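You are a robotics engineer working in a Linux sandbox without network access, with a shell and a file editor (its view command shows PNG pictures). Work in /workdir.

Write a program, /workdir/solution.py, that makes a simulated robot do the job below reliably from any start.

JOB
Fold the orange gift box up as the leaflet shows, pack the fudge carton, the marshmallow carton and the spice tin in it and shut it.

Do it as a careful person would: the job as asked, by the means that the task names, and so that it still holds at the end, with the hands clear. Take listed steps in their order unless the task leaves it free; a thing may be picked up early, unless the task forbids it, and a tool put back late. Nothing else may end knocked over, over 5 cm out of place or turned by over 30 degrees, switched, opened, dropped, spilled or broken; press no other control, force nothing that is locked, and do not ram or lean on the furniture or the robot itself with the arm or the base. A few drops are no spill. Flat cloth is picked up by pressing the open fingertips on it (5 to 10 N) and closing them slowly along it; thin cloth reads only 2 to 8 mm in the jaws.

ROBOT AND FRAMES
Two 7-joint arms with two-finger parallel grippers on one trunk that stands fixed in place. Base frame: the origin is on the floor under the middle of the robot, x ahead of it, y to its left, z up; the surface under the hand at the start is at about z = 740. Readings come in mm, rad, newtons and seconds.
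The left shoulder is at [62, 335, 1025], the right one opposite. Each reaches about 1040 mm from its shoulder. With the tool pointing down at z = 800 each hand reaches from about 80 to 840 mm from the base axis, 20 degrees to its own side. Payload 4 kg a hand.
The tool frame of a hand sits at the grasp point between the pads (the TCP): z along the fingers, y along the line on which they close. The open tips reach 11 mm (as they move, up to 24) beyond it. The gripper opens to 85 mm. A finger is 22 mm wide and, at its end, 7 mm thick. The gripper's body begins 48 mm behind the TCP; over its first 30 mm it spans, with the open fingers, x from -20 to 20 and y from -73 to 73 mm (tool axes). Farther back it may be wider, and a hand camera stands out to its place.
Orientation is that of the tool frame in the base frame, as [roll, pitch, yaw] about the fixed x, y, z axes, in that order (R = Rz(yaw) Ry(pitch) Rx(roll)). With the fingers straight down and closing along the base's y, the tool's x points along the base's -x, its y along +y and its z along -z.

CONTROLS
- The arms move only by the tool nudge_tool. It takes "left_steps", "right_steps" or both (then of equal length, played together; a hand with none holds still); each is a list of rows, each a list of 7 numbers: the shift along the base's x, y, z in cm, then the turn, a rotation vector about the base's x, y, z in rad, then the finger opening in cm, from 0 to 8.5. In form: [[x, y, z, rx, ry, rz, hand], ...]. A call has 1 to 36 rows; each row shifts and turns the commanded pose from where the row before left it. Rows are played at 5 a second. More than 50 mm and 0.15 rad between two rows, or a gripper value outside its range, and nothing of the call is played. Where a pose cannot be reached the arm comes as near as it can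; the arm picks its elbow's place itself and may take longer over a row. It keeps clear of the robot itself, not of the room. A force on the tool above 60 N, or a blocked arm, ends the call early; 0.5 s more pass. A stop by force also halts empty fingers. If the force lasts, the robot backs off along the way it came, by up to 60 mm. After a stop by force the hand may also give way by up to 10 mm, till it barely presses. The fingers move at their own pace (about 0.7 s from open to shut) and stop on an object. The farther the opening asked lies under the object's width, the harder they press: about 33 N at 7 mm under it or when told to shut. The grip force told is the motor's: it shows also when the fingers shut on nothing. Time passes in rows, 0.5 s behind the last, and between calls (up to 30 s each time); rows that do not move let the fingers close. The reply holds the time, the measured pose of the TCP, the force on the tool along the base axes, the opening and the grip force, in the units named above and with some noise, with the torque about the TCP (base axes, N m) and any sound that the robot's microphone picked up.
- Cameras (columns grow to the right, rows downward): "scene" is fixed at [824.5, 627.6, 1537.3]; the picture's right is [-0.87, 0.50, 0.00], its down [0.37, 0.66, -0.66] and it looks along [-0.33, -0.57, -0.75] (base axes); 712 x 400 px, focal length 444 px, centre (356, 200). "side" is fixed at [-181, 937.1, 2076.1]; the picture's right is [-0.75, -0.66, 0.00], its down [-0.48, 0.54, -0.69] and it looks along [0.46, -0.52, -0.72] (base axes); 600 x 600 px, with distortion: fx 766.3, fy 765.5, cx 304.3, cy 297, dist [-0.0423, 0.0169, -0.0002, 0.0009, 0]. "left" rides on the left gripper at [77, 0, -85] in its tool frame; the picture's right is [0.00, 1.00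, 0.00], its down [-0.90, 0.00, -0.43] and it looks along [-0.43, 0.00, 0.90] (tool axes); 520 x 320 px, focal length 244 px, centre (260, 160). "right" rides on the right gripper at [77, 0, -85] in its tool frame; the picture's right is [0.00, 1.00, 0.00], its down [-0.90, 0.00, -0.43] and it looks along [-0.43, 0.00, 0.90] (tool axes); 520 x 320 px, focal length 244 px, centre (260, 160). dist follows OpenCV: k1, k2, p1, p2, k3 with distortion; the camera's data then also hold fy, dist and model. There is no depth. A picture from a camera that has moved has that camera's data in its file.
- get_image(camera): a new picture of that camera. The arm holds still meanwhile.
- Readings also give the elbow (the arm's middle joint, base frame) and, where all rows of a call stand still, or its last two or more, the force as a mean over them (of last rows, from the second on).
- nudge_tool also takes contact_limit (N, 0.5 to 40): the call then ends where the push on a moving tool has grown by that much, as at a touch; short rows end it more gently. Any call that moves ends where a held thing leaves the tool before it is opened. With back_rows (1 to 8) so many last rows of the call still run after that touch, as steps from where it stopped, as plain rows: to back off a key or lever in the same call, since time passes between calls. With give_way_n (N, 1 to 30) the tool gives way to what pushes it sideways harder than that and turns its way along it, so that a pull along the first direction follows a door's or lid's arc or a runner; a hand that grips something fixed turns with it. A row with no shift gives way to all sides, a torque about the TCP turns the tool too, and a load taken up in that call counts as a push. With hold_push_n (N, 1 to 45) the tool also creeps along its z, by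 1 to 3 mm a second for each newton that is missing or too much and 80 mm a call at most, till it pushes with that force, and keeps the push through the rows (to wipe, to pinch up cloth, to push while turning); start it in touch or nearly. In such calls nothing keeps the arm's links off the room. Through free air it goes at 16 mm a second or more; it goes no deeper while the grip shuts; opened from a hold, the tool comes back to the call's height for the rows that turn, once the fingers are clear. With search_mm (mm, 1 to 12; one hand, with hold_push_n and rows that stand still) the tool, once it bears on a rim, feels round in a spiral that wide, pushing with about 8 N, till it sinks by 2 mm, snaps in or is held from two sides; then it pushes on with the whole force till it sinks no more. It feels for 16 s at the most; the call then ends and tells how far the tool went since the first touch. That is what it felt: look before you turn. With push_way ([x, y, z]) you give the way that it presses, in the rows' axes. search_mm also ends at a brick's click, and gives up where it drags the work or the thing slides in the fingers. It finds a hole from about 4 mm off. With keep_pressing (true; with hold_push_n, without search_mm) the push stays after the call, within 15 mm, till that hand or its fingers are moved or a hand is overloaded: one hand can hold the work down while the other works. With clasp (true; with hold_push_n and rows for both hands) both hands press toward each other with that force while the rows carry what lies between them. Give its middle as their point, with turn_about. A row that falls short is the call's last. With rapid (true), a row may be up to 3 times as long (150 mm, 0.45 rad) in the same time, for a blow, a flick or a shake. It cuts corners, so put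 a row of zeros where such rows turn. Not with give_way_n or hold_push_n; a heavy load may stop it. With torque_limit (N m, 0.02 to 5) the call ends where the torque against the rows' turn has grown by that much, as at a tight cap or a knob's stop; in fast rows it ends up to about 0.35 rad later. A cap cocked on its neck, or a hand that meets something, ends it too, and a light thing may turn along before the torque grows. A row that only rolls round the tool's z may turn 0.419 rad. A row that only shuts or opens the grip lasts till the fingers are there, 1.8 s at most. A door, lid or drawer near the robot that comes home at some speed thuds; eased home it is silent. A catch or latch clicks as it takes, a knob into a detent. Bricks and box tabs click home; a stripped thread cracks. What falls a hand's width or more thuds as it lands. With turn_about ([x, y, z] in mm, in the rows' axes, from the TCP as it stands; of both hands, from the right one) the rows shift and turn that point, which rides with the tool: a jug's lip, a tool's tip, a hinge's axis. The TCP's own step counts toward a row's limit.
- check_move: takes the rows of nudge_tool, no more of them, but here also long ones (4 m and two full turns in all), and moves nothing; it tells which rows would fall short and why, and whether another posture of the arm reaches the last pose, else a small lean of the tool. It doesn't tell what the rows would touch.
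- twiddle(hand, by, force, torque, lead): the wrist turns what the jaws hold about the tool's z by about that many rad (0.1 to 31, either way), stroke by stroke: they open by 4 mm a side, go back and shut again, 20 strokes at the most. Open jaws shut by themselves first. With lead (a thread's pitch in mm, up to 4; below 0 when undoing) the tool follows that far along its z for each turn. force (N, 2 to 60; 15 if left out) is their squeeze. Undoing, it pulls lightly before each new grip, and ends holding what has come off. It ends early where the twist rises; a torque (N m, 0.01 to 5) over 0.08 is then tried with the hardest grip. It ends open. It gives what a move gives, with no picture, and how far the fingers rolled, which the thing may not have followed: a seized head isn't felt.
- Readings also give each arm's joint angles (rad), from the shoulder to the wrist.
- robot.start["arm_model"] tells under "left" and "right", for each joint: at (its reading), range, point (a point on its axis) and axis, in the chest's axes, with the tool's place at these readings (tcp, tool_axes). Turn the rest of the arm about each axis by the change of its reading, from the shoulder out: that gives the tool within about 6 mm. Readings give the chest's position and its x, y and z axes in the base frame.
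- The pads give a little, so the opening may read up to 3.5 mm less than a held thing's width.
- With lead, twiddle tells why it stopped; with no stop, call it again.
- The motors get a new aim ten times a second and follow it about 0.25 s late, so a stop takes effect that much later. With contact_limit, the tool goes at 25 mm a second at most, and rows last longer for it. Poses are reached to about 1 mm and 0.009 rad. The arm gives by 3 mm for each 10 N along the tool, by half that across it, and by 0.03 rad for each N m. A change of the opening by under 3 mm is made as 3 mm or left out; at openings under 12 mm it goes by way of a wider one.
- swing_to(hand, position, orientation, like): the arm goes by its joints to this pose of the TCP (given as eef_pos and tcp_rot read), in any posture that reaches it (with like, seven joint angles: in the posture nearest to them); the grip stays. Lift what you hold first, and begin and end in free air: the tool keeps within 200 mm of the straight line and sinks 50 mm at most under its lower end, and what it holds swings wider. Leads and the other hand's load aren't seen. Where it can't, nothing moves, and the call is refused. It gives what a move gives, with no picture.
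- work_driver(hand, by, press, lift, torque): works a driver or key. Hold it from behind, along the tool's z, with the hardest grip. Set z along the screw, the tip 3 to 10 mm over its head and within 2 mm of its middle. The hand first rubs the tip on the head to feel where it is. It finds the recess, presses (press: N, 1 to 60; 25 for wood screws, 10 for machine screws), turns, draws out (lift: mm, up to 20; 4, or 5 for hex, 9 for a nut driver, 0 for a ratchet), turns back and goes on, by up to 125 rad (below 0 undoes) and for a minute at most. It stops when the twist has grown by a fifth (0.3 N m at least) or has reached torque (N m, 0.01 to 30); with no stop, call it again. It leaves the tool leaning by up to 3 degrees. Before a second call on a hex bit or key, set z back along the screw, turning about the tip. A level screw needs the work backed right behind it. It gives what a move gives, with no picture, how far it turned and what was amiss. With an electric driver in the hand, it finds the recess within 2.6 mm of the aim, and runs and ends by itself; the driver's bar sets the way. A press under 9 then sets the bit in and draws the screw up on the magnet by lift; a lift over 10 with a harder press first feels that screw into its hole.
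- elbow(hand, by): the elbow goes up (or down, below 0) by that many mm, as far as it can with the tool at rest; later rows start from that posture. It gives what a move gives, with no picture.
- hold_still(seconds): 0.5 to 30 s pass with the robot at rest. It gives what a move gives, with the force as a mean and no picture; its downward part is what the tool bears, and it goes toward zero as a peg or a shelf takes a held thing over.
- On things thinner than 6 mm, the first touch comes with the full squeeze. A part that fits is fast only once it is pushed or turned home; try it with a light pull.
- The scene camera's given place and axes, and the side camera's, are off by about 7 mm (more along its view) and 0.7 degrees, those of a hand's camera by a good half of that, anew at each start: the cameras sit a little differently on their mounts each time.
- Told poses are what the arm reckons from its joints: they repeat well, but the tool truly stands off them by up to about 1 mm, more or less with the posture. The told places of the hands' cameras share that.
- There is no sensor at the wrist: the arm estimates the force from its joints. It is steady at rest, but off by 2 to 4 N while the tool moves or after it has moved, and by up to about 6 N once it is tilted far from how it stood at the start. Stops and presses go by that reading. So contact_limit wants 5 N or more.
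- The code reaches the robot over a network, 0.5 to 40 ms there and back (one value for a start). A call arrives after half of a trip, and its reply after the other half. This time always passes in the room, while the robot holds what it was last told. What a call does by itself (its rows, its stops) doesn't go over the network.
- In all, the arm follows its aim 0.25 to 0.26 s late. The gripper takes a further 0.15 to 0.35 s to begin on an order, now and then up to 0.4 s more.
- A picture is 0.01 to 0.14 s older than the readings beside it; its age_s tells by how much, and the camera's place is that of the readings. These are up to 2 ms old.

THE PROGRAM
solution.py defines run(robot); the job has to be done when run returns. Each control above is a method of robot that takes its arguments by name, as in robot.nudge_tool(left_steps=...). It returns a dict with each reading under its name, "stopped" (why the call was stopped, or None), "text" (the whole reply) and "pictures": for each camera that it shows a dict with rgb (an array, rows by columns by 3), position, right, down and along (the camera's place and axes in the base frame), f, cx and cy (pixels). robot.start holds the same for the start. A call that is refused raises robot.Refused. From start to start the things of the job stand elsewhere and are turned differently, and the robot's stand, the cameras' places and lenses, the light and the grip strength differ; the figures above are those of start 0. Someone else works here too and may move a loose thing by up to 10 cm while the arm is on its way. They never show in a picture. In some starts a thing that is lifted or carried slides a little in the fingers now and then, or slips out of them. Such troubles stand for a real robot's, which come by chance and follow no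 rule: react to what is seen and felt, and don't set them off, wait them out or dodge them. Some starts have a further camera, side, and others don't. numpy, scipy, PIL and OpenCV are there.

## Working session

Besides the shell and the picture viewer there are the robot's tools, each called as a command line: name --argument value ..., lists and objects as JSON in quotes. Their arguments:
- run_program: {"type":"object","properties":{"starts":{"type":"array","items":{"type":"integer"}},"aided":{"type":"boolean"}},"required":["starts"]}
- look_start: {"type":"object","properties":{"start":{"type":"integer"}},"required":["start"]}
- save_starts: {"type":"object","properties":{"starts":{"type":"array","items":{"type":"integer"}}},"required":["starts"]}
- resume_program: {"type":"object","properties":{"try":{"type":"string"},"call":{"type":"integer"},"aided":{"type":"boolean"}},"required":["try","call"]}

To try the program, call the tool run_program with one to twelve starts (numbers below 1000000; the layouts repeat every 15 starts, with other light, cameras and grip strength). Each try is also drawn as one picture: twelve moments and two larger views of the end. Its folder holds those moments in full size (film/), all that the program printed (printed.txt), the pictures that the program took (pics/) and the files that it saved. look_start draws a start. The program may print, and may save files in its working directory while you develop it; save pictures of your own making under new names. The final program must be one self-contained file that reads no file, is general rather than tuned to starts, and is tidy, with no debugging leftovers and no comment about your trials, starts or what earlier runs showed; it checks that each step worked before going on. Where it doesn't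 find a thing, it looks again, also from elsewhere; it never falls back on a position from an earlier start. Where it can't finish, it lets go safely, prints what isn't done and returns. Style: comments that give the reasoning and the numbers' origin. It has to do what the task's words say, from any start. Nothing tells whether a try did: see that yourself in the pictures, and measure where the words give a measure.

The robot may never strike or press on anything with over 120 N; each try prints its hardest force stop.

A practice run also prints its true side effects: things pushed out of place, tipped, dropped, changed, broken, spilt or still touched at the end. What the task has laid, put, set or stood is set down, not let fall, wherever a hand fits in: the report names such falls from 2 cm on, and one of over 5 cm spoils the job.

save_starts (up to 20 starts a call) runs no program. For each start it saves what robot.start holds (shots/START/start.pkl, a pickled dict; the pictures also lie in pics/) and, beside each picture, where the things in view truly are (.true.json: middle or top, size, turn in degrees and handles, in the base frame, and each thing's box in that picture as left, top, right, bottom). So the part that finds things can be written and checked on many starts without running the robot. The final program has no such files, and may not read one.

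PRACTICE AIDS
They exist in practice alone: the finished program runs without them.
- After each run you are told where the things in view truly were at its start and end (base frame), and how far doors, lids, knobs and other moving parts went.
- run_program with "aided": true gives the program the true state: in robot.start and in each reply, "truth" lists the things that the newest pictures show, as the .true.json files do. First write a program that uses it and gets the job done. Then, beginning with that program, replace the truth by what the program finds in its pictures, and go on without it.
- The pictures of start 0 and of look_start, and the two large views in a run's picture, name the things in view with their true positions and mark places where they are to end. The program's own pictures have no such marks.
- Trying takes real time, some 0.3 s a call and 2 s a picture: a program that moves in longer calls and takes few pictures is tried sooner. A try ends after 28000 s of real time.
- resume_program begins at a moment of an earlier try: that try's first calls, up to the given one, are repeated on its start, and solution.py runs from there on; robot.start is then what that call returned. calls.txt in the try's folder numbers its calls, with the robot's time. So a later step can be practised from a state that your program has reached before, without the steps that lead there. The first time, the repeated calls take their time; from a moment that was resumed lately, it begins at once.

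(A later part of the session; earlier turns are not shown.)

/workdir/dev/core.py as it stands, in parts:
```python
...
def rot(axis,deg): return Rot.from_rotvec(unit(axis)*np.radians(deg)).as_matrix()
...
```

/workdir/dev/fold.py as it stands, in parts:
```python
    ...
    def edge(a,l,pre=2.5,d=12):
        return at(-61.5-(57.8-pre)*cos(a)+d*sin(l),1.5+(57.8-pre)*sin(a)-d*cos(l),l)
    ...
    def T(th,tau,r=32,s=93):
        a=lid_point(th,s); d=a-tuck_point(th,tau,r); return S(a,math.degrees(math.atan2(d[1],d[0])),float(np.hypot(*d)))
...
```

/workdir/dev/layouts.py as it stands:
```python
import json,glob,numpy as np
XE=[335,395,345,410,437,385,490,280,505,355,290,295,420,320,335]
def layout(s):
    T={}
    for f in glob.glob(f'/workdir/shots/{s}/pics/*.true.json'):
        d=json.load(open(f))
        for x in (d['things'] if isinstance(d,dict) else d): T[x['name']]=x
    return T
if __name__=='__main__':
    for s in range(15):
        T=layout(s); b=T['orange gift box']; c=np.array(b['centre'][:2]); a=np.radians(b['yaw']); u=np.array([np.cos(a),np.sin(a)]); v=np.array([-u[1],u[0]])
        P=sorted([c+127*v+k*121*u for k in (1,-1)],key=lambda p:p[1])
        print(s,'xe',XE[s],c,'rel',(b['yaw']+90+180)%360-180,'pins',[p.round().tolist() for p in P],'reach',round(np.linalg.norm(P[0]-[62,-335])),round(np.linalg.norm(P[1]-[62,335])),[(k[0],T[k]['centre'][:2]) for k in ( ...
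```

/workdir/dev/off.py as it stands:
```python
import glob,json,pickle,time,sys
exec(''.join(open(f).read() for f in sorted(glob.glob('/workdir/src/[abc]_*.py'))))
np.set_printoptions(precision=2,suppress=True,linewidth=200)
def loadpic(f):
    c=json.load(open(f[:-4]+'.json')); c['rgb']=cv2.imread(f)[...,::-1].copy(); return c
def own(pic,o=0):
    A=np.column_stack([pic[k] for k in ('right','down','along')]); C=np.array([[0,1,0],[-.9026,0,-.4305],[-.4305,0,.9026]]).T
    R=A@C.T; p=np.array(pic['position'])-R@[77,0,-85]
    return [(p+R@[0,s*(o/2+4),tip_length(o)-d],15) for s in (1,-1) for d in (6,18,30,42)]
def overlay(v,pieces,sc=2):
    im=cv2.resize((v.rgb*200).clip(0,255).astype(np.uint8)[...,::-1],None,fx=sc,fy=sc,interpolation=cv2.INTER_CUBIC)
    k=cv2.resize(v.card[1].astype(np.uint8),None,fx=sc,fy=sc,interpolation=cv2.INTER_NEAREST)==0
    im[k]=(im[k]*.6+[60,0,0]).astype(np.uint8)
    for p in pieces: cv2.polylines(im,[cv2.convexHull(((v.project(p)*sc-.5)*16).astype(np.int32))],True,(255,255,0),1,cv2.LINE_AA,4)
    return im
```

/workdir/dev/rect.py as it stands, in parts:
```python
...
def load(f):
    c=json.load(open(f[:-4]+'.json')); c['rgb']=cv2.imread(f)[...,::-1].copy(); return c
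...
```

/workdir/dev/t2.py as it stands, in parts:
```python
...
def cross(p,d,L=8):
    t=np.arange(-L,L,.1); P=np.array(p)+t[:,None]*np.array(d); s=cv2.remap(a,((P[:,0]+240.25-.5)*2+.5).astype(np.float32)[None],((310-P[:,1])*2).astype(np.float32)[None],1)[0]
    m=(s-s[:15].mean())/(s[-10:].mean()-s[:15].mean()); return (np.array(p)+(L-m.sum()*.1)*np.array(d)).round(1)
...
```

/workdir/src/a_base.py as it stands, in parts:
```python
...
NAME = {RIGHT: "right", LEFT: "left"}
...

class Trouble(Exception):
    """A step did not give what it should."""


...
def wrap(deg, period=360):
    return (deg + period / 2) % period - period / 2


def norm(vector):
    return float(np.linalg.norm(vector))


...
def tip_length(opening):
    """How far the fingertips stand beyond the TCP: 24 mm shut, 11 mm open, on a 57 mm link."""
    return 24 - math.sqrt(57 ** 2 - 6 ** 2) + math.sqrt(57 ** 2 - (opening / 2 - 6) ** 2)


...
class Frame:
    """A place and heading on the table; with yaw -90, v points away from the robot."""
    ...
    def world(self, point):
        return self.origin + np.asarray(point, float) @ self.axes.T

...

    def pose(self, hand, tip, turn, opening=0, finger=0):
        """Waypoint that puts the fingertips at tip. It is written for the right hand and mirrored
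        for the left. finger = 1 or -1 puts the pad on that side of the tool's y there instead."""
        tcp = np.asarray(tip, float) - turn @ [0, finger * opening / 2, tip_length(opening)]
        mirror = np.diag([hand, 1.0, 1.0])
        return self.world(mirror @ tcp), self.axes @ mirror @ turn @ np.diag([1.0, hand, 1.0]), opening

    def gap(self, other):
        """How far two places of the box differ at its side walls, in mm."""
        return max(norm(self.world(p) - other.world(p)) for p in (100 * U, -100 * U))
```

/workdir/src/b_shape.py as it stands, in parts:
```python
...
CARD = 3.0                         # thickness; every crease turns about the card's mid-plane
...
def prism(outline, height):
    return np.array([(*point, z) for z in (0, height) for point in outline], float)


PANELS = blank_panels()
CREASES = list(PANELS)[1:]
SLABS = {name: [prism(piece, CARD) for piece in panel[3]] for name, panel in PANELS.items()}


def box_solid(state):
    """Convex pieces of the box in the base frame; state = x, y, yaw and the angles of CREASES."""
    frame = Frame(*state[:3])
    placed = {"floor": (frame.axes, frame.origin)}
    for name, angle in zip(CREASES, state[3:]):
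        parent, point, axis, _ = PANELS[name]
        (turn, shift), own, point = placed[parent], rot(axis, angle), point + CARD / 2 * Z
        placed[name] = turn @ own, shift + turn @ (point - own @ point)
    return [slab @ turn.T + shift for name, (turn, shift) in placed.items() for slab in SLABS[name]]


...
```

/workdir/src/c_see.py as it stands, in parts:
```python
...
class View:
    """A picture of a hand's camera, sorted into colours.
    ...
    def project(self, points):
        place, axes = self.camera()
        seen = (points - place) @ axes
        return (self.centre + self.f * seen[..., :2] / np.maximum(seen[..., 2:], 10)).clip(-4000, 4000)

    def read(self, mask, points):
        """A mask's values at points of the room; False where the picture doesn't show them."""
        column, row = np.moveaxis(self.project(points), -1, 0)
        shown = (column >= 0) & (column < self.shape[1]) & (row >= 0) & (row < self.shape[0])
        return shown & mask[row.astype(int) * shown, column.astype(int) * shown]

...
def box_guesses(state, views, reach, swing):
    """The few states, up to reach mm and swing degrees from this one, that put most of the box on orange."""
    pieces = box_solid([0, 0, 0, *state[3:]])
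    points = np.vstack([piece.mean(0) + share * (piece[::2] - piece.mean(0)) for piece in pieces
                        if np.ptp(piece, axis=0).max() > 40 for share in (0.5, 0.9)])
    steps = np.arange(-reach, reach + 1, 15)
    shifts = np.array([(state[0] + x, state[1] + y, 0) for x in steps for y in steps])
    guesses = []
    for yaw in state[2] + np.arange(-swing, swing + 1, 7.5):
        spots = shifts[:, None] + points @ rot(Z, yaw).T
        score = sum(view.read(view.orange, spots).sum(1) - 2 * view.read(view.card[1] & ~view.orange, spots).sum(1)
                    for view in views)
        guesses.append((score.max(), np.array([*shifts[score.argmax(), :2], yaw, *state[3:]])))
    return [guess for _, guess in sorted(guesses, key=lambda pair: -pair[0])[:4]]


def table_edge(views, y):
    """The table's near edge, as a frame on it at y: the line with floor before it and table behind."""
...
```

View /workdir/tmp_a.png

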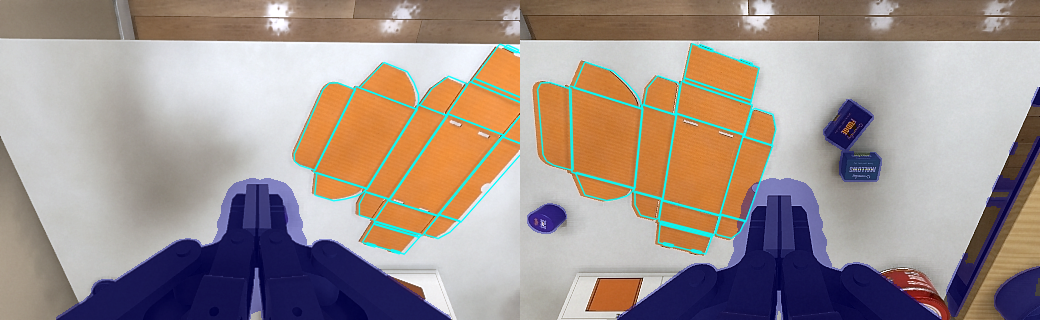

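```bash
cd /workdir; ls -d runs/03[78]*; ls runs/038*/pics | head -40; cat > dev/t5.py <<'EOF'
exec(open('/workdir/dev/off.py').read())
sys.path.insert(0,'dev'); from layouts import *
for d in sorted(glob.glob('runs/03[78]*'))[:2]:
    n=int(d.split('start')[1]); T=layout(n%15); b=T['orange gift box']
    eyes={'left':Eye(),'right':Eye()}; vs=[]
    fs=sorted(glob.glob(d+'/pics/0[01][1-9]_*.png')+glob.glob(d+'/pics/010_*.png'))
    for f in fs:
        p=loadpic(f); vs.append(View(p,eyes[f.split('_')[-1][:-4]],own(p)))
    pieces = box_solid([0, 0, 0, *np.zeros(len(CREASES))])
    points = np.vstack([piece.mean(0) + share * (piece[::2] - piece.mean(0)) for piece in pieces
                        if np.ptp(piece, axis=0).max() > 40 for share in (0.5, 0.9)])
    print(points.shape)
    G=box_guesses(np.r_[560,0,0,np.zeros(len(CREASES))],vs[:4],240,180)
    for s in [np.r_[b['centre'][:2],b['yaw']]]+[g[:3] for g in G]:
        spots=np.r_[s[:2],0]+points@rot(Z,s[2]).T
        print(s,[(v.read(v.orange,spots).sum(),v.read(v.card[1]&~v.orange,spots).sum()) for v in vs])
EOF
python dev/t5.py
```

```text
runs/037_start15
runs/037_start16
runs/037_start17
runs/037_start18
runs/037_start19
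runs/037_start20
runs/037_start21
runs/037_start22
runs/038_start23
runs/038_start24
runs/038_start25
runs/038_start27
runs/038_start23/pics:
000_left.json
000_left.png
000_right.json
000_right.png
000_scene.json
000_scene.png
000_side.json
000_side.png
005_right.json
005_right.png
006_left.json
006_left.png
009_right.json
009_right.png
010_left.json
010_left.png
012_right.json
012_right.png
013_left.json
013_left.png

runs/038_start24/pics:
000_left.json
000_left.png
000_right.json
000_right.png
000_scene.json
000_scene.png
000_side.json
000_side.png
005_right.json
005_right.png
006_left.json
006_left.png
009_right.json
009_right.png
010_left.json
010_left.png
012_right.json
(172, 3)
[ 525.   51. -100.] [(np.int64(132), np.int64(22)), (np.int64(147), np.int64(25))]
[650.  105.  127.5] [(np.int64(130), np.int64(17)), (np.int64(137), np.int64(23))]
[605.    0.   22.5] [(np.int64(137), np.int64(16)), (np.int64(137), np.int64(31))]
[620.    0.    7.5] [(np.int64(129), np.int64(23)), (np.int64(140), np.int64(22))]
[620.  90. 135.] [(np.int64(129), np.int64(23)), (np.int64(144), np.int64(24))]
(172, 3)
[ 558.  -45. -115.] [(np.int64(147), np.int64(13)), (np.int64(145), np.int64(17))]
[635. -30. 150.] [(np.int64(138), np.int64(28)), (np.int64(136), np.int64(13))]
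[650.  -15.  127.5] [(np.int64(148), np.int64(24)), (np.int64(135), np.int64(23))]
[665. -30. 120.] [(np.int64(140), np.int64(27)), (np.int64(140), np.int64(19))]
[ 605.  -135.     7.5] [(np.int64(144), np.int64(22)), (np.int64(127), np.int64(20))]
```

```bash
cd /workdir; python - <<'EOF'
import re
s=open('src/b_shape.py').read()
s=s.replace('''SLABS = {name: [prism(piece, CARD) for piece in panel[3]] for name, panel in PANELS.items()}


def box_solid(state):
    """Convex pieces of the box in the base frame; state = x, y, yaw and the angles of CREASES."""''','''SLABS = {name: [prism(piece, CARD) for piece in panel[3]] for name, panel in PANELS.items()}
DOTS = {name: [np.array([(u, v, CARD / 2) for u in range(-210, 211, 20) for v in range(-110, 291, 20)
                         if cv2.pointPolygonTest(np.float32(panel[3][0]), (u, v), False) > 0]).reshape(-1, 3)]
        for name, panel in PANELS.items()}


def box_solid(state, shapes=SLABS):
    """Convex pieces of the box in the base frame, or with DOTS points spread evenly over it.
    state = x, y, yaw and the angles of CREASES."""''')
s=s.replace("for slab in SLABS[name]]","for slab in shapes[name]]")
open('src/b_shape.py','w').write(s)
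s=open('src/c_see.py').read()
s=s.replace('''    pieces = box_solid([0, 0, 0, *state[3:]])
    points = np.vstack([piece.mean(0) + share * (piece[::2] - piece.mean(0)) for piece in pieces
                        if np.ptp(piece, axis=0).max() > 40 for share in (0.5, 0.9)])
''','''    points = np.vstack(box_solid([0, 0, 0, *state[3:]], DOTS))
''')
s=s.replace('''        score = sum(view.read(view.orange, spots).sum(1) - 2 * view.read(view.card[1] & ~view.orange, spots).sum(1)
                    for view in views)
''','''        score = sum(view.read(np.where(view.orange, 1, -1) * view.card[1], spots).sum(1) for view in views)
''')
s=s.replace('''"""A mask's values at points of the room; False where the picture doesn't show them."""''','''"""A mask's values at points of the room; zero where the picture doesn't show them."""''')
s=s.replace("return shown & mask[row.astype(int) * shown, column.astype(int) * shown]","return shown * mask[row.astype(int) * shown, column.astype(int) * shown]")
open('src/c_see.py','w').write(s)
s=open('dev/t4.py').read()
s=s.replace("sorted(glob.glob(d+'/pics/0[01][1-9]_*.png')+glob.glob(d+'/pics/010_*.png'))","[f for f in sorted(glob.glob(d+'/pics/*.png')) if '/000_' not in f]")
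open('dev/t4.py','w').write(s)
EOF
python dev/t4.py
```

```text
15 [-0.4  2. ] -0.2 0.98 edge (np.float64(340.0), np.float64(-90.0)) 335 t 3.1 0.5 0.3
     fudge [(np.float64(0.89), -1, 1, 1, 42), (np.float64(0.82), -5, -1, -6, 30)]
     marsh [(np.float64(0.89), -1, 3, -1, 32), (np.float64(0.83), 0, 4, -1, 42)]
     spice [(np.float64(0.77), 0, 1, -9, 49), (np.float64(0.49), -3, 5, -80, 32)]
16 [ 0.8 -0.2] 0.4 0.99 edge (np.float64(391.0), np.float64(-90.0)) 395 t 2.9 0.5 0.3
     fudge [(np.float64(0.84), 2, 0, 1, 42), (np.float64(0.76), -4, -2, 1, 30)]
     marsh [(np.float64(0.9), 2, 0, 0, 42), (np.float64(0.83), 1, 0, 2, 32)]
     spice [(np.float64(0.77), 2, 0, 35, 49), (np.float64(0.54), -4, 2, -76, 32)]
17 [2.3 4.4] -0.4 0.99 edge (np.float64(342.0), np.float64(-90.0)) 345 t 2.7 0.5 0.3
     fudge []
     marsh [(np.float64(0.84), 5, 4, -1, 42), (np.float64(0.77), 2, 3, 6, 32)]
     spice [(np.float64(0.77), 2, 5, 55, 49), (np.float64(0.75), 2, 5, 55, 49), (np.float64(0.51), -2, 1, -16, 32), (np.float64(0.47), -3, 9, -24, 32)]
18 [ 1.7 -1.7] -0.8 0.99 edge (np.float64(390.0), np.float64(-90.5)) 410 t 2.7 0.5 0.3
     fudge [(np.float64(0.89), 4, -1, -1, 42), (np.float64(0.86), 3, -3, -1, 30)]
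     marsh [(np.float64(0.82), 2, -3, 2, 32), (np.float64(0.81), 5, -1, 0, 42)]
     spice [(np.float64(0.76), 1, -2, 24, 49), (np.float64(0.48), -1, -4, -47, 32)]
19 [2.1 0. ] 0.1 0.98 edge (np.float64(438.0), np.float64(-90.5)) 437 t 2.6 0.5 0.3
     fudge [(np.float64(0.26), -6, -14, -12, 42), (np.float64(0.2), -5, -13, -7, 30)]
     marsh []
     spice [(np.float64(0.73), -1, 0, -52, 49), (np.float64(0.49), -3, 0, 56, 32)]
20 [ 2.2 -3.2] 0.2 0.99 edge (np.float64(392.0), np.float64(-90.0)) 385 t 2.6 0.5 0.3
     fudge [(np.float64(0.8), 4, -3, 0, 42), (np.float64(0.65), -4, -15, 1, 30)]
     marsh [(np.float64(0.43), -7, -6, -16, 32), (np.float64(0.37), -8, -5, -21, 42)]
     spice [(np.float64(0.72), 3, -2, 47, 49), (np.float64(0.49), 2, -6, 4, 32)]
21 [ 0.9 -0.8] -0.5 0.98 edge (np.float64(482.0), np.float64(-90.5)) 490 t 2.9 0.7 0.3
     fudge []
     marsh [(np.float64(0.75), 1, 1, -1, 32), (np.float64(0.74), 1, 0, -2, 42)]
     spice [(np.float64(0.65), -1, -1, -62, 49), (np.float64(0.38), -4, 3, 53, 32)]
22 [1.1 0.9] -0.2 0.99 edge None 280 t 3.3 0.6 0.3
     fudge [(np.float64(0.88), 2, 1, 0, 42), (np.float64(0.82), 1, 2, -1, 30), (np.float64(0.66), -97, 448, 44, 30), (np.float64(0.47), -93, 449, 42, 42)]
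     marsh [(np.float64(0.93), 1, 1, 0, 42), (np.float64(0.89), 2, 2, 0, 42), (np.float64(0.77), -1, -3, 0, 32), (np.float64(0.71), -2, 2, -12, 32)]
     spice [(np.float64(0.78), 2, 0, -45, 49), (np.float64(0.5), 1, -3, 59, 32)]
23 [ 0.3 -0.2] -0.4 0.98 edge (np.float64(489.0), np.float64(-90.0)) 505 t 5.7 1.3 0.9
     fudge [(np.float64(0.92), 0, 0, 0, 42), (np.float64(0.9), 0, -1, 0, 42), (np.float64(0.83), 0, 0, -1, 30), (np.float64(0.7), 3, -2, 4, 30)]
     marsh [(np.float64(0.77), 1, 2, 12, 42), (np.float64(0.66), -8, -6, 4, 32), (np.float64(-3.72), 13, -26, 53, 32), (np.float64(-4.21), 14, -23, 52, 42)]
     spice [(np.float64(0.82), 0, 0, -25, 49), (np.float64(0.73), 1, -2, -25, 49), (np.float64(0.52), 0, -3, -42, 32), (np.float64(0.45), -5, 4, 86, 32)]
24 [0.8 1.2] -0.1 0.98 edge (np.float64(339.0), np.float64(-90.0)) 355 t 5.4 1.2 0.9
     fudge [(np.float64(0.86), -1, 1, -2, 42), (np.float64(0.75), -3, -1, 7, 30)]
     marsh [(np.float64(0.89), 0, 1, -1, 32), (np.float64(0.87), -2, 2, 1, 42), (np.float64(0.82), 1, 1, -2, 42), (np.float64(0.78), -3, 0, 7, 32)]
     spice [(np.float64(0.85), 2, 1, 25, 49), (np.float64(0.73), 2, 1, 25, 49), (np.float64(0.65), 3, 1, 64, 32), (np.float64(0.53), 1, 0, -49, 32)]
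25 [ 0.8 -0.8] 0.3 0.99 edge (np.float64(290.0), np.float64(-90.0)) 290 t 5.7 1.5 1.0
     fudge [(np.float64(0.92), 2, -2, 1, 42), (np.float64(0.88), -2, -1, 0, 30), (np.float64(0.81), 0, -1, 0, 42), (np.float64(0.66), 3, -1, 0, 30)]
     marsh []
     spice []
27 [-1.3  0.4] 0.2 0.97 edge (np.float64(437.0), np.float64(-90.0)) 420 t 5.9 1.3 1.1
     fudge []
     marsh [(np.float64(0.9), 0, 2, 1, 42), (np.float64(0.88), -1, 2, -2, 42), (np.float64(0.81), -1, 4, -7, 42), (np.float64(0.79), 0, 2, -5, 32)]
     spice [(np.float64(0.75), 1, 2, -50, 49), (np.float64(0.69), 0, 1, -50, 49), (np.float64(0.49), -1, 0, 80, 32), (np.float64(0.48), 3, -2, 49, 32)]
```

```bash
cd /workdir; cat > dev/t6.py <<'EOF'
exec(open('/workdir/dev/off.py').read())
sys.path.insert(0,'dev'); from layouts import *
rows=[]
for n in map(int,sys.argv[1:]):
    d=glob.glob('runs/03[78]_start%d'%n)[0]; T=layout(n%15); b=T['orange gift box']
    eyes={'left':Eye(),'right':Eye()}; vs=[]
    for f in [f for f in sorted(glob.glob(d+'/pics/*.png')) if '/000_' not in f]:
        p=loadpic(f); vs.append(View(p,eyes[f.split('_')[-1][:-4]],own(p)))
    sights=[(v,v.card) for v in vs]; sp=np.r_[50,50,20,np.zeros(len(CREASES))]
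    s,e,q=fit(box_solid,np.r_[b['centre'][:2],b['yaw'],np.zeros(len(CREASES))],sp,sights,eyes=list(eyes.values()))
    E=table_edge(vs,-30); print(n,XE[n%15],E and E.origin[0],[(lambda e: e and e.origin[0])(table_edge([v],-30)) for v in vs],[v.told_place[0].round() for v in vs])
    ims=[]
    for v in vs[:6]:
        im=overlay(v,box_solid(s),1)
        if E:
            for y in range(-300,301,30): cv2.circle(im,tuple(v.project(E.world([y,0,0])).astype(int).tolist()),1,(0,0,255),-1)
        ims.append(im)
    while len(ims)<6: ims.append(ims[0]*0)
    rows+=[np.hstack(ims[0::2]),np.hstack(ims[1::2])]
cv2.imwrite('tmp_a.png',np.vstack(rows))
EOF
python dev/t6.py 18 22 15 20 21 25; python dev/t6.py 23 27
```

```text
18 410 390.0 [np.float64(389.0), np.float64(389.0)] [np.float64(393.0), np.float64(393.0)]
22 280 None [None, None] [np.float64(393.0), np.float64(393.0)]
15 335 340.0 [None, np.float64(340.0)] [np.float64(394.0), np.float64(393.0)]
20 385 392.0 [np.float64(392.0), np.float64(390.0)] [np.float64(394.0), np.float64(394.0)]
21 490 482.0 [np.float64(482.0), np.float64(483.0)] [np.float64(393.0), np.float64(393.0)]
25 290 290.0 [None, None, np.float64(289.0), None, np.float64(290.0), np.float64(291.0)] [np.float64(393.0), np.float64(393.0), np.float64(648.0), np.float64(648.0), np.float64(551.0), np.float64(550.0)]
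23 505 489.0 [np.float64(483.0), np.float64(484.0), np.float64(489.0), np.float64(489.0), np.float64(487.0), None] [np.float64(393.0), np.float64(393.0), np.float64(648.0), np.float64(648.0), np.float64(550.0), np.float64(550.0)]
27 420 437.0 [np.float64(436.0), np.float64(437.0), np.float64(437.0), None, None, None] [np.float64(393.0), np.float64(394.0), np.float64(647.0), np.float64(648.0), np.float64(550.0), np.float64(551.0)]
```

View /workdir/tmp_a.png

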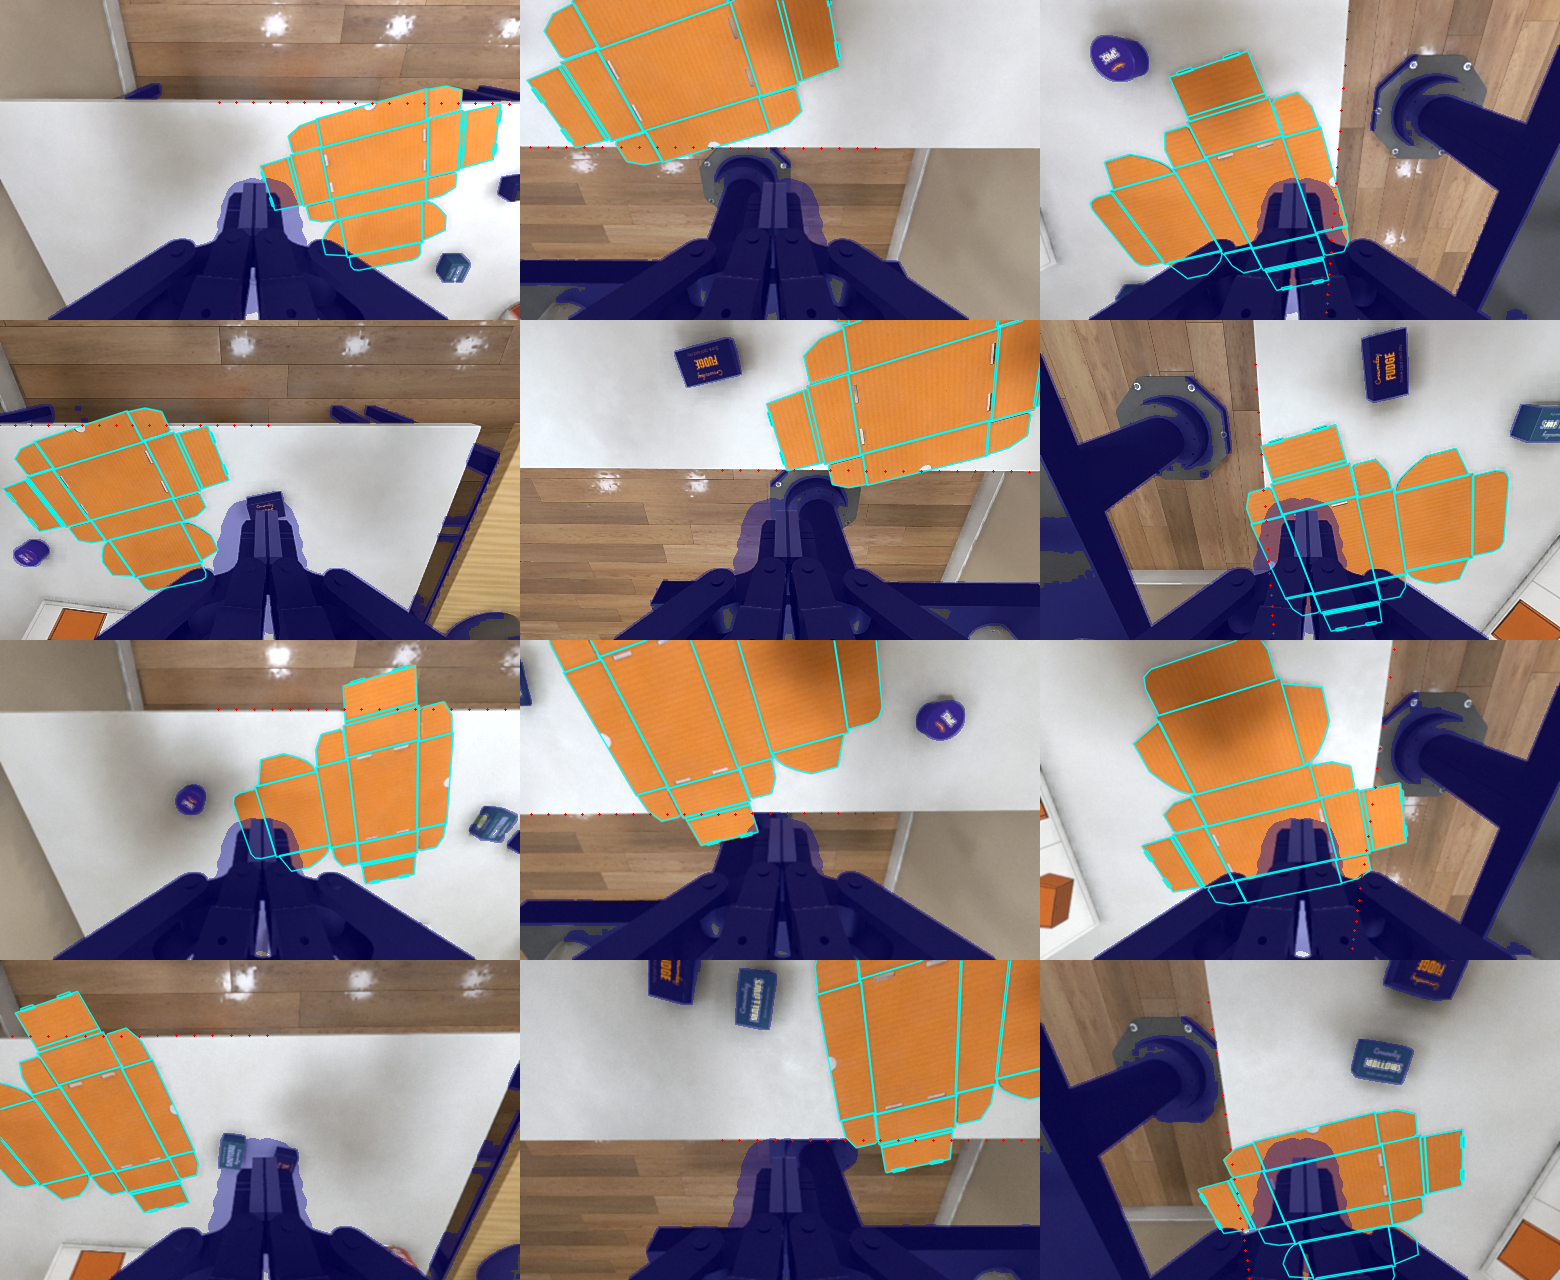

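```bash
cd /workdir; grep -rhE "TEXT" runs/*/printed.txt | sed -E 's/[0-9]+(\.[0-9]+)?/N/g' | cut -c1-330 | sort | uniq -c | sort -rn | head -20; python - <<'EOF'
import sys; sys.path.insert(0,'dev')
from layouts import *
for s in range(15):
    T=layout(s); o=[]
    for k in T:
        if 'gift' in k: continue
        c=np.array(T[k].get('centre',T[k].get('top',[0,0,0]))[:2]); r=min(np.linalg.norm(c-[62,335]),np.linalg.norm(c-[62,-335]))
        o.append(f"{k[:6]} {c.astype(int).tolist()} r{r:.0f} y{T[k].get('yaw')}")
    print(s,' | '.join(o))
EOF
```

```text
     20   TEXT ['stops so far: N, the hardest at N N']
     10   TEXT ['stopped in row N (right hand): the held thing left the tool; the commanded pose is now the measured one']
      9   TEXT ['left hand out of reach, approached as far as the arm can: row N (row N: joint N, N at its end (N is at the shoulder); short by N mm and N rad)']
      7   TEXT ['stopped in row N (left hand): the held thing left the tool; the commanded pose is now the measured one']
      4   TEXT ['stops so far: N, the hardest at N N', 'stopped in row N (left hand): the force on the tool passed its limit at N N (the readings are from after the stop); the commanded pose is now the measured one']
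      4   TEXT ['heard: click, click']
      2   TEXT ['left hand out of reach, approached as far as the arm can: row N (row N: joint N at its end (N is at the shoulder); short by N mm and N rad)']
      1   TEXT ['stops so far: N, the hardest at N N', 'stopped in row N (right hand): the force on the tool passed its limit at N N (the readings are from after the stop); the commanded pose is now the measured one']
      1   TEXT ['stops so far: N, the hardest at N N', 'stopped in row N (left hand): the held thing left the tool; the commanded pose is now the measured one']
      1   TEXT ['stopped in row N (right hand): the force on the tool passed its limit at N N (the readings are from after the stop); the commanded pose is now the measured one']
      1   TEXT ['stopped in row N (right hand): the arm was blocked; the commanded pose is now the measured one']
      1   TEXT ['heard: thud']
      1   TEXT ['heard: thud', 'stops so far: N, the hardest at N N']
0 fudge  [605, 407] r548 y167.0 | marshm [453, 354] r391 y-24.0 | spice  [722, -229] r668 y-171.0
1 fudge  [764, 424] r708 y-64.0 | marshm [472, 183] r437 y15.0 | spice  [624, -372] r563 y-35.0
2 fudge  [694, 333] r632 y-10.0 | marshm [534, 276] r476 y-150.0 | spice  [602, -184] r561 y125.0
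3 fudge  [521, 378] r461 y-32.0 | marshm [601, 411] r544 y-91.0 | spice  [722, -220] r670 y156.0
4 fudge  [772, 188] r725 y84.0 | marshm [680, 263] r622 y-137.0 | spice  [566, -516] r536 y52.0
5 fudge  [722, 240] r667 y146.0 | marshm [610, 343] r548 y-61.0 | spice  [703, -400] r644 y-47.0
6 fudge  [821, 184] r774 y-10.0 | marshm [567, 359] r506 y-35.0 | spice  [783, -246] r726 y-118.0
7 fudge  [487, 185] r451 y51.0 | marshm [620, 148] r589 y151.0 | spice  [541, -448] r492 y-135.0
8 fudge  [649, 268] r591 y103.0 | marshm [875, 201] r824 y-179.0 | spice  [768, -248] r711 y25.0
9 fudge  [489, 394] r431 y74.0 | marshm [579, 284] r520 y-153.0 | spice  [660, -229] r607 y155.0
10 fudge  [555, 225] r505 y89.0 | marshm [700, 321] r638 y127.0 | spice  [698, -303] r637 y106.0
11 fudge  [639, 458] r590 y-141.0 | marshm [521, 419] r467 y60.0 | spice  [546, -171] r511 y-143.0
12 fudge  [688, 300] r627 y166.0 | marshm [652, 200] r605 y-10.0 | spice  [595, -392] r536 y50.0
13 fudge  [652, 405] r594 y-155.0 | marshm [490, 419] r436 y177.0 | spice  [621, -218] r571 y74.0
14 fudge  [610, 347] r548 y-101.0 | marshm [487, 409] r431 y47.0 | spice  [755, -315] r693 y-165.0
```

```bash
cd /workdir
python - <<'EOF'
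s=open('/workdir/src/a_base.py').read()
s=s.replace("import re\n","import re\nfrom collections import namedtuple\nfrom functools import partial\n")
s=s.replace('''

class Trouble''','''
# A waypoint of a hand. pace is the most that it moves in one row, in mm; the robot allows 50.
Way = namedtuple("Way", "position turn opening pace", defaults=[45])


class Trouble''')
s=s.replace("opening=0, finger=0):","opening=0, finger=0, pace=45):")
s=s.replace("return self.world(mirror @ tcp), self.axes @ mirror @ turn @ np.diag([1.0, hand, 1.0]), opening","return Way(self.world(mirror @ tcp), self.axes @ mirror @ turn @ np.diag([1.0, hand, 1.0]), opening, pace)")
s=s.replace('''    def gap(self, other):''','''    def moved(self, u=0.0, v=0.0, turn=0.0):
        return Frame(*self.world((u, v, 0))[:2], self.yaw + turn)

    def gap(self, other):''')
open('/workdir/src/a_base.py','w').write(s)
EOF
cat > src/d_arms.py <<'EOF'

# ---------------------------------------------------------------------------------------------
# Moving.

def lean_and_roll(hand, turn):
    """An orientation as the lean of the fingers from straight down (a level rotation vector) and the
    camera's bearing, in degrees. The wrist can't roll through 210, so the bearing is cut there."""
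    axis = np.cross(-Z, turn[:, 2])
    lean = axis / max(norm(axis), 1e-9) * math.degrees(math.atan2(norm(axis), -turn[2, 2]))
    camera = Rotation.from_rotvec(-lean, degrees=True).apply(turn[:, 0])
    return np.array([*lean[:2], wrap(hand * math.degrees(math.atan2(camera[1], camera[0])) - 30) + 30])


def rows_needed(hand, first, last):
    """At most 8 degrees a row; the robot allows 8.6."""
    change = lean_and_roll(hand, last.turn) - lean_and_roll(hand, first.turn)
    return max(1, math.ceil(max(norm(last.position - first.position) / last.pace,
                                (norm(change[:2]) + abs(change[2])) / 8.3) - 1e-6))


def between(hand, first, last, share):
    *lean, roll = (1 - share) * lean_and_roll(hand, first.turn) + share * lean_and_roll(hand, last.turn)
    turn = Rotation.from_rotvec([*lean, 0], degrees=True).as_matrix() @ rot(Z, hand * roll) @ np.diag([1, -1, -1])
    return Way(first.position + share * (last.position - first.position), turn,
               first.opening + share * (last.opening - first.opening))


def shifted(way, shift, pace=45):
    return way._replace(position=way.position + shift, pace=pace)


def backed(way, distance, pace=45):
    """The same waypoint, drawn back along the fingers."""
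    return shifted(way, -distance * way.turn[:, 2], pace)


def in_reach(hand, way):
    """By the arm's model the wrist is 310 mm behind the TCP and 235 to 735 mm from the shoulder.
    Near both ends the joints run fast, so some of that is left unused."""
    return 310 < norm(backed(way, 310).position - (62, -335 * hand, 1025)) < 705


class Arms:
    """Plays waypoints as rows, and keeps track of the pose that each hand has been told."""

    def __init__(self, robot):
        self.robot, self.reply, self.clicks = robot, robot.start, 0
        self.aim = {hand: self.measured(hand) for hand in NAME}

    def call(self, control, **arguments):
        try:
            self.reply = getattr(self.robot, control)(**arguments)
        except self.robot.Refused as refusal:
            raise Trouble(f"{control} was refused: {refusal}") from refusal
        self.clicks += sum(line.count("click") for line in self.reply["text"].splitlines() if "heard" in line)
        return self.reply

    def reading(self, hand, name):
        return np.array(self.reply[f"{NAME[hand]}_{name}"], float)

    def measured(self, hand):
        turn = Rotation.from_euler("xyz", self.reading(hand, "tcp_rot")).as_matrix()
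        return Way(self.reading(hand, "eef_pos"), turn, float(self.reading(hand, "opening")))

    def adopt(self, hand):
        """After a stop the robot takes the measured pose as the commanded one."""
        self.aim[hand] = self.measured(hand)._replace(opening=self.aim[hand].opening)

    def move(self, paths, feel=None, carrying=False):
        """paths: the waypoints of one hand or both; both hands pass their n-th ones together.
        With feel (N) the move ends at a touch, and gives True."""
        plan, last = [], dict(self.aim)
        for index in range(max(map(len, paths.values()))):
            goal = {**last, **{hand: path[min(index, len(path) - 1)] for hand, path in paths.items()}}
            count = max(rows_needed(hand, last[hand], goal[hand]) for hand in paths)
            plan += [{hand: between(hand, last[hand], goal[hand], (k + 1) / count) for hand in NAME} for k in range(count)]
            last = goal
        hands = list(paths)
        while plan:
            steps = {f"{NAME[hand]}_steps": [self.row(hand, ways[hand]) for ways in plan[:36]] for hand in hands}
            reply = self.call("nudge_tool", **steps, **({"contact_limit": feel} if feel else {}))
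            if not reply["stopped"] and "short by" not in reply["text"]:
                plan = plan[36:]
                continue
            for hand in NAME:
                self.adopt(hand)
            why = reply["stopped"] or "a pose is out of reach"
            if "left the tool" in why and not carrying:
                # Card that slides off a finger counts as a lost load. Go on, and let a hand that
                # was pressing press again.
                plan, hands = plan[int(re.search(r"row (\d+)", why).group(1)) - 1:], list(NAME)
            elif feel and "contact" in why:
                return True
            else:
                raise Trouble(why)
        return False

    def row(self, hand, way):
        """The row that leads from the hand's aim to a waypoint, cut down to what a row may do."""
        aim = self.aim[hand]
        shift, turn = way.position - aim.position, Rotation.from_matrix(way.turn @ aim.turn.T).as_rotvec()
        shift, turn = shift / max(1, norm(shift) / 49.5), turn / max(1, norm(turn) / 0.149)
        self.aim[hand] = Way(aim.position + shift, Rotation.from_rotvec(turn).as_matrix() @ aim.turn, way.opening)
        return [*(shift / 10).tolist(), *turn.tolist(), float(np.clip(way.opening / 10, 0, 8.5))]

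    def go(self, hand, *path, **options):
        return self.move({hand: path}, **options)

    def grip(self, hand, opening):
        """Sets the fingers, and gives the opening that they come to."""
        self.go(hand, self.aim[hand]._replace(opening=opening))
        return self.measured(hand).opening

    def wait(self, seconds):
        self.call("hold_still", seconds=seconds)

    def swing(self, hand, way):
        """By the joints into the posture with the elbow up, from which all later poses can be reached."""
        self.call("swing_to", hand=NAME[hand], position=way.position.tolist(),
                  orientation=Rotation.from_matrix(way.turn).as_euler("xyz").tolist(),
                  like=[-0.2, 0.3, -0.5, 1.4, 0.1, 1.5, 2.8])
        self.aim[hand] = way._replace(opening=self.aim[hand].opening)

    def balls(self, hand):
        """Balls that cover what this hand's camera may see of the robot: all pads, and the other arm."""
        balls = []
        for owner in NAME:
            position, turn, opening, _ = self.measured(owner)
            balls += [(position + turn @ (0, side * (opening / 2 + 4), tip_length(opening) - back), 15)
                      for side in (1, -1) for back in (6, 18, 30, 42)]
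        position, turn, _, _ = self.measured(-hand)
        wrist = position - 310 * turn[:, 2]
        links = [position + turn @ (77, 0, -90), *np.linspace(position - 75 * turn[:, 2], wrist, 8),
                 *np.linspace(wrist, self.reading(-hand, "elbow"), 8)]
        return balls + [(point, 55) for point in links]
EOF
grep -rh "stopped" runs/*/printed.txt | grep -i "contact\|touch" | head -3 | cut -c1-300; grep -h "contact" runs/*/calls.txt | head -3 | cut -c1-400
```

```text
(no output)
```

View /workdir/shots/7/pics/000_scene.png

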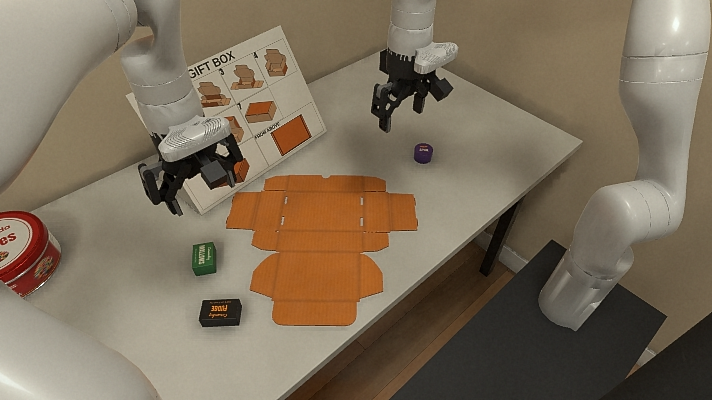

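```bash
cd /workdir; ls shots/7/pics shots/10/pics; grep -h "" runs/036_start4/printed.txt | tail -8 | cut -c1-400
```

```text
shots/10/pics:
000_left.json
000_left.png
000_left.true.json
000_right.json
000_right.png
000_right.true.json
000_scene.json
000_scene.png
000_scene.true.json
000_side.json
000_side.png
000_side.true.json

shots/7/pics:
000_left.json
000_left.png
000_left.true.json
000_right.json
000_right.png
000_right.true.json
000_scene.json
000_scene.png
000_scene.true.json
000_side.json
000_side.png
000_side.true.json
#10 lid down t=413.2 box [536.0, -41.0, 741.0] -93.0 0 | l e[ 0.6 -0.6  9. ] F[-0.5 -0.7 18.8] o0.0 j7 1.9 | r e[-0.6  1.1  1.7] F[-0.5  0.8  2.5] o60.0 j7 0.6
      fw=89 liw=87 llw=89 low=90 lwt=92 lid=91 rfe=90 riw=90 rlw=89 rwt=90 tf=89
#12 shut t=419.7 box [536.0, -41.0, 741.0] -93.0 0 | l e[ 0.6 -0.6  9. ] F[-0.6 -0.9 19.2] o0.0 j7 1.9 | r e[ 0.7  1.5 -0.4] F[-1.1  1.  -0.1] o59.5 j7 0.6
      bw=91 fw=89 liw=87 llw=89 low=90 lwt=92 lid=91 riw=90 rlw=89 rwt=90 tf=89
#16 end t=426.7 box [536.0, -41.0, 741.0] -93.0 0 | l e[-0.4  0.6 -0.5] F[-1.6  0.3  1.7] o0.0 j7 1.6 | r e[ 1.1  1.7 -0.7] F[-1.3  0.9  0.1] o59.5 j7 0.6
      bw=91 fw=89 liw=87 llw=89 low=90 lwt=92 lid=91 rfe=90 riw=90 rwt=90 tf=89
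#18 end t=447.2 box [536.0, -41.0, 741.0] -93.0 0 | l e[-0.3  0.6 -0.4] F[-1.5  0.3  1.7] o0.0 j7 1.6 | r e[ 1.1  1.7 -0.7] F[-1.3  0.9  0. ] o59.5 j7 0.6
      bw=91 fw=89 liw=87 llw=89 low=90 lwt=92 lid=91 rfe=90 riw=90 rwt=90 tf=89
```

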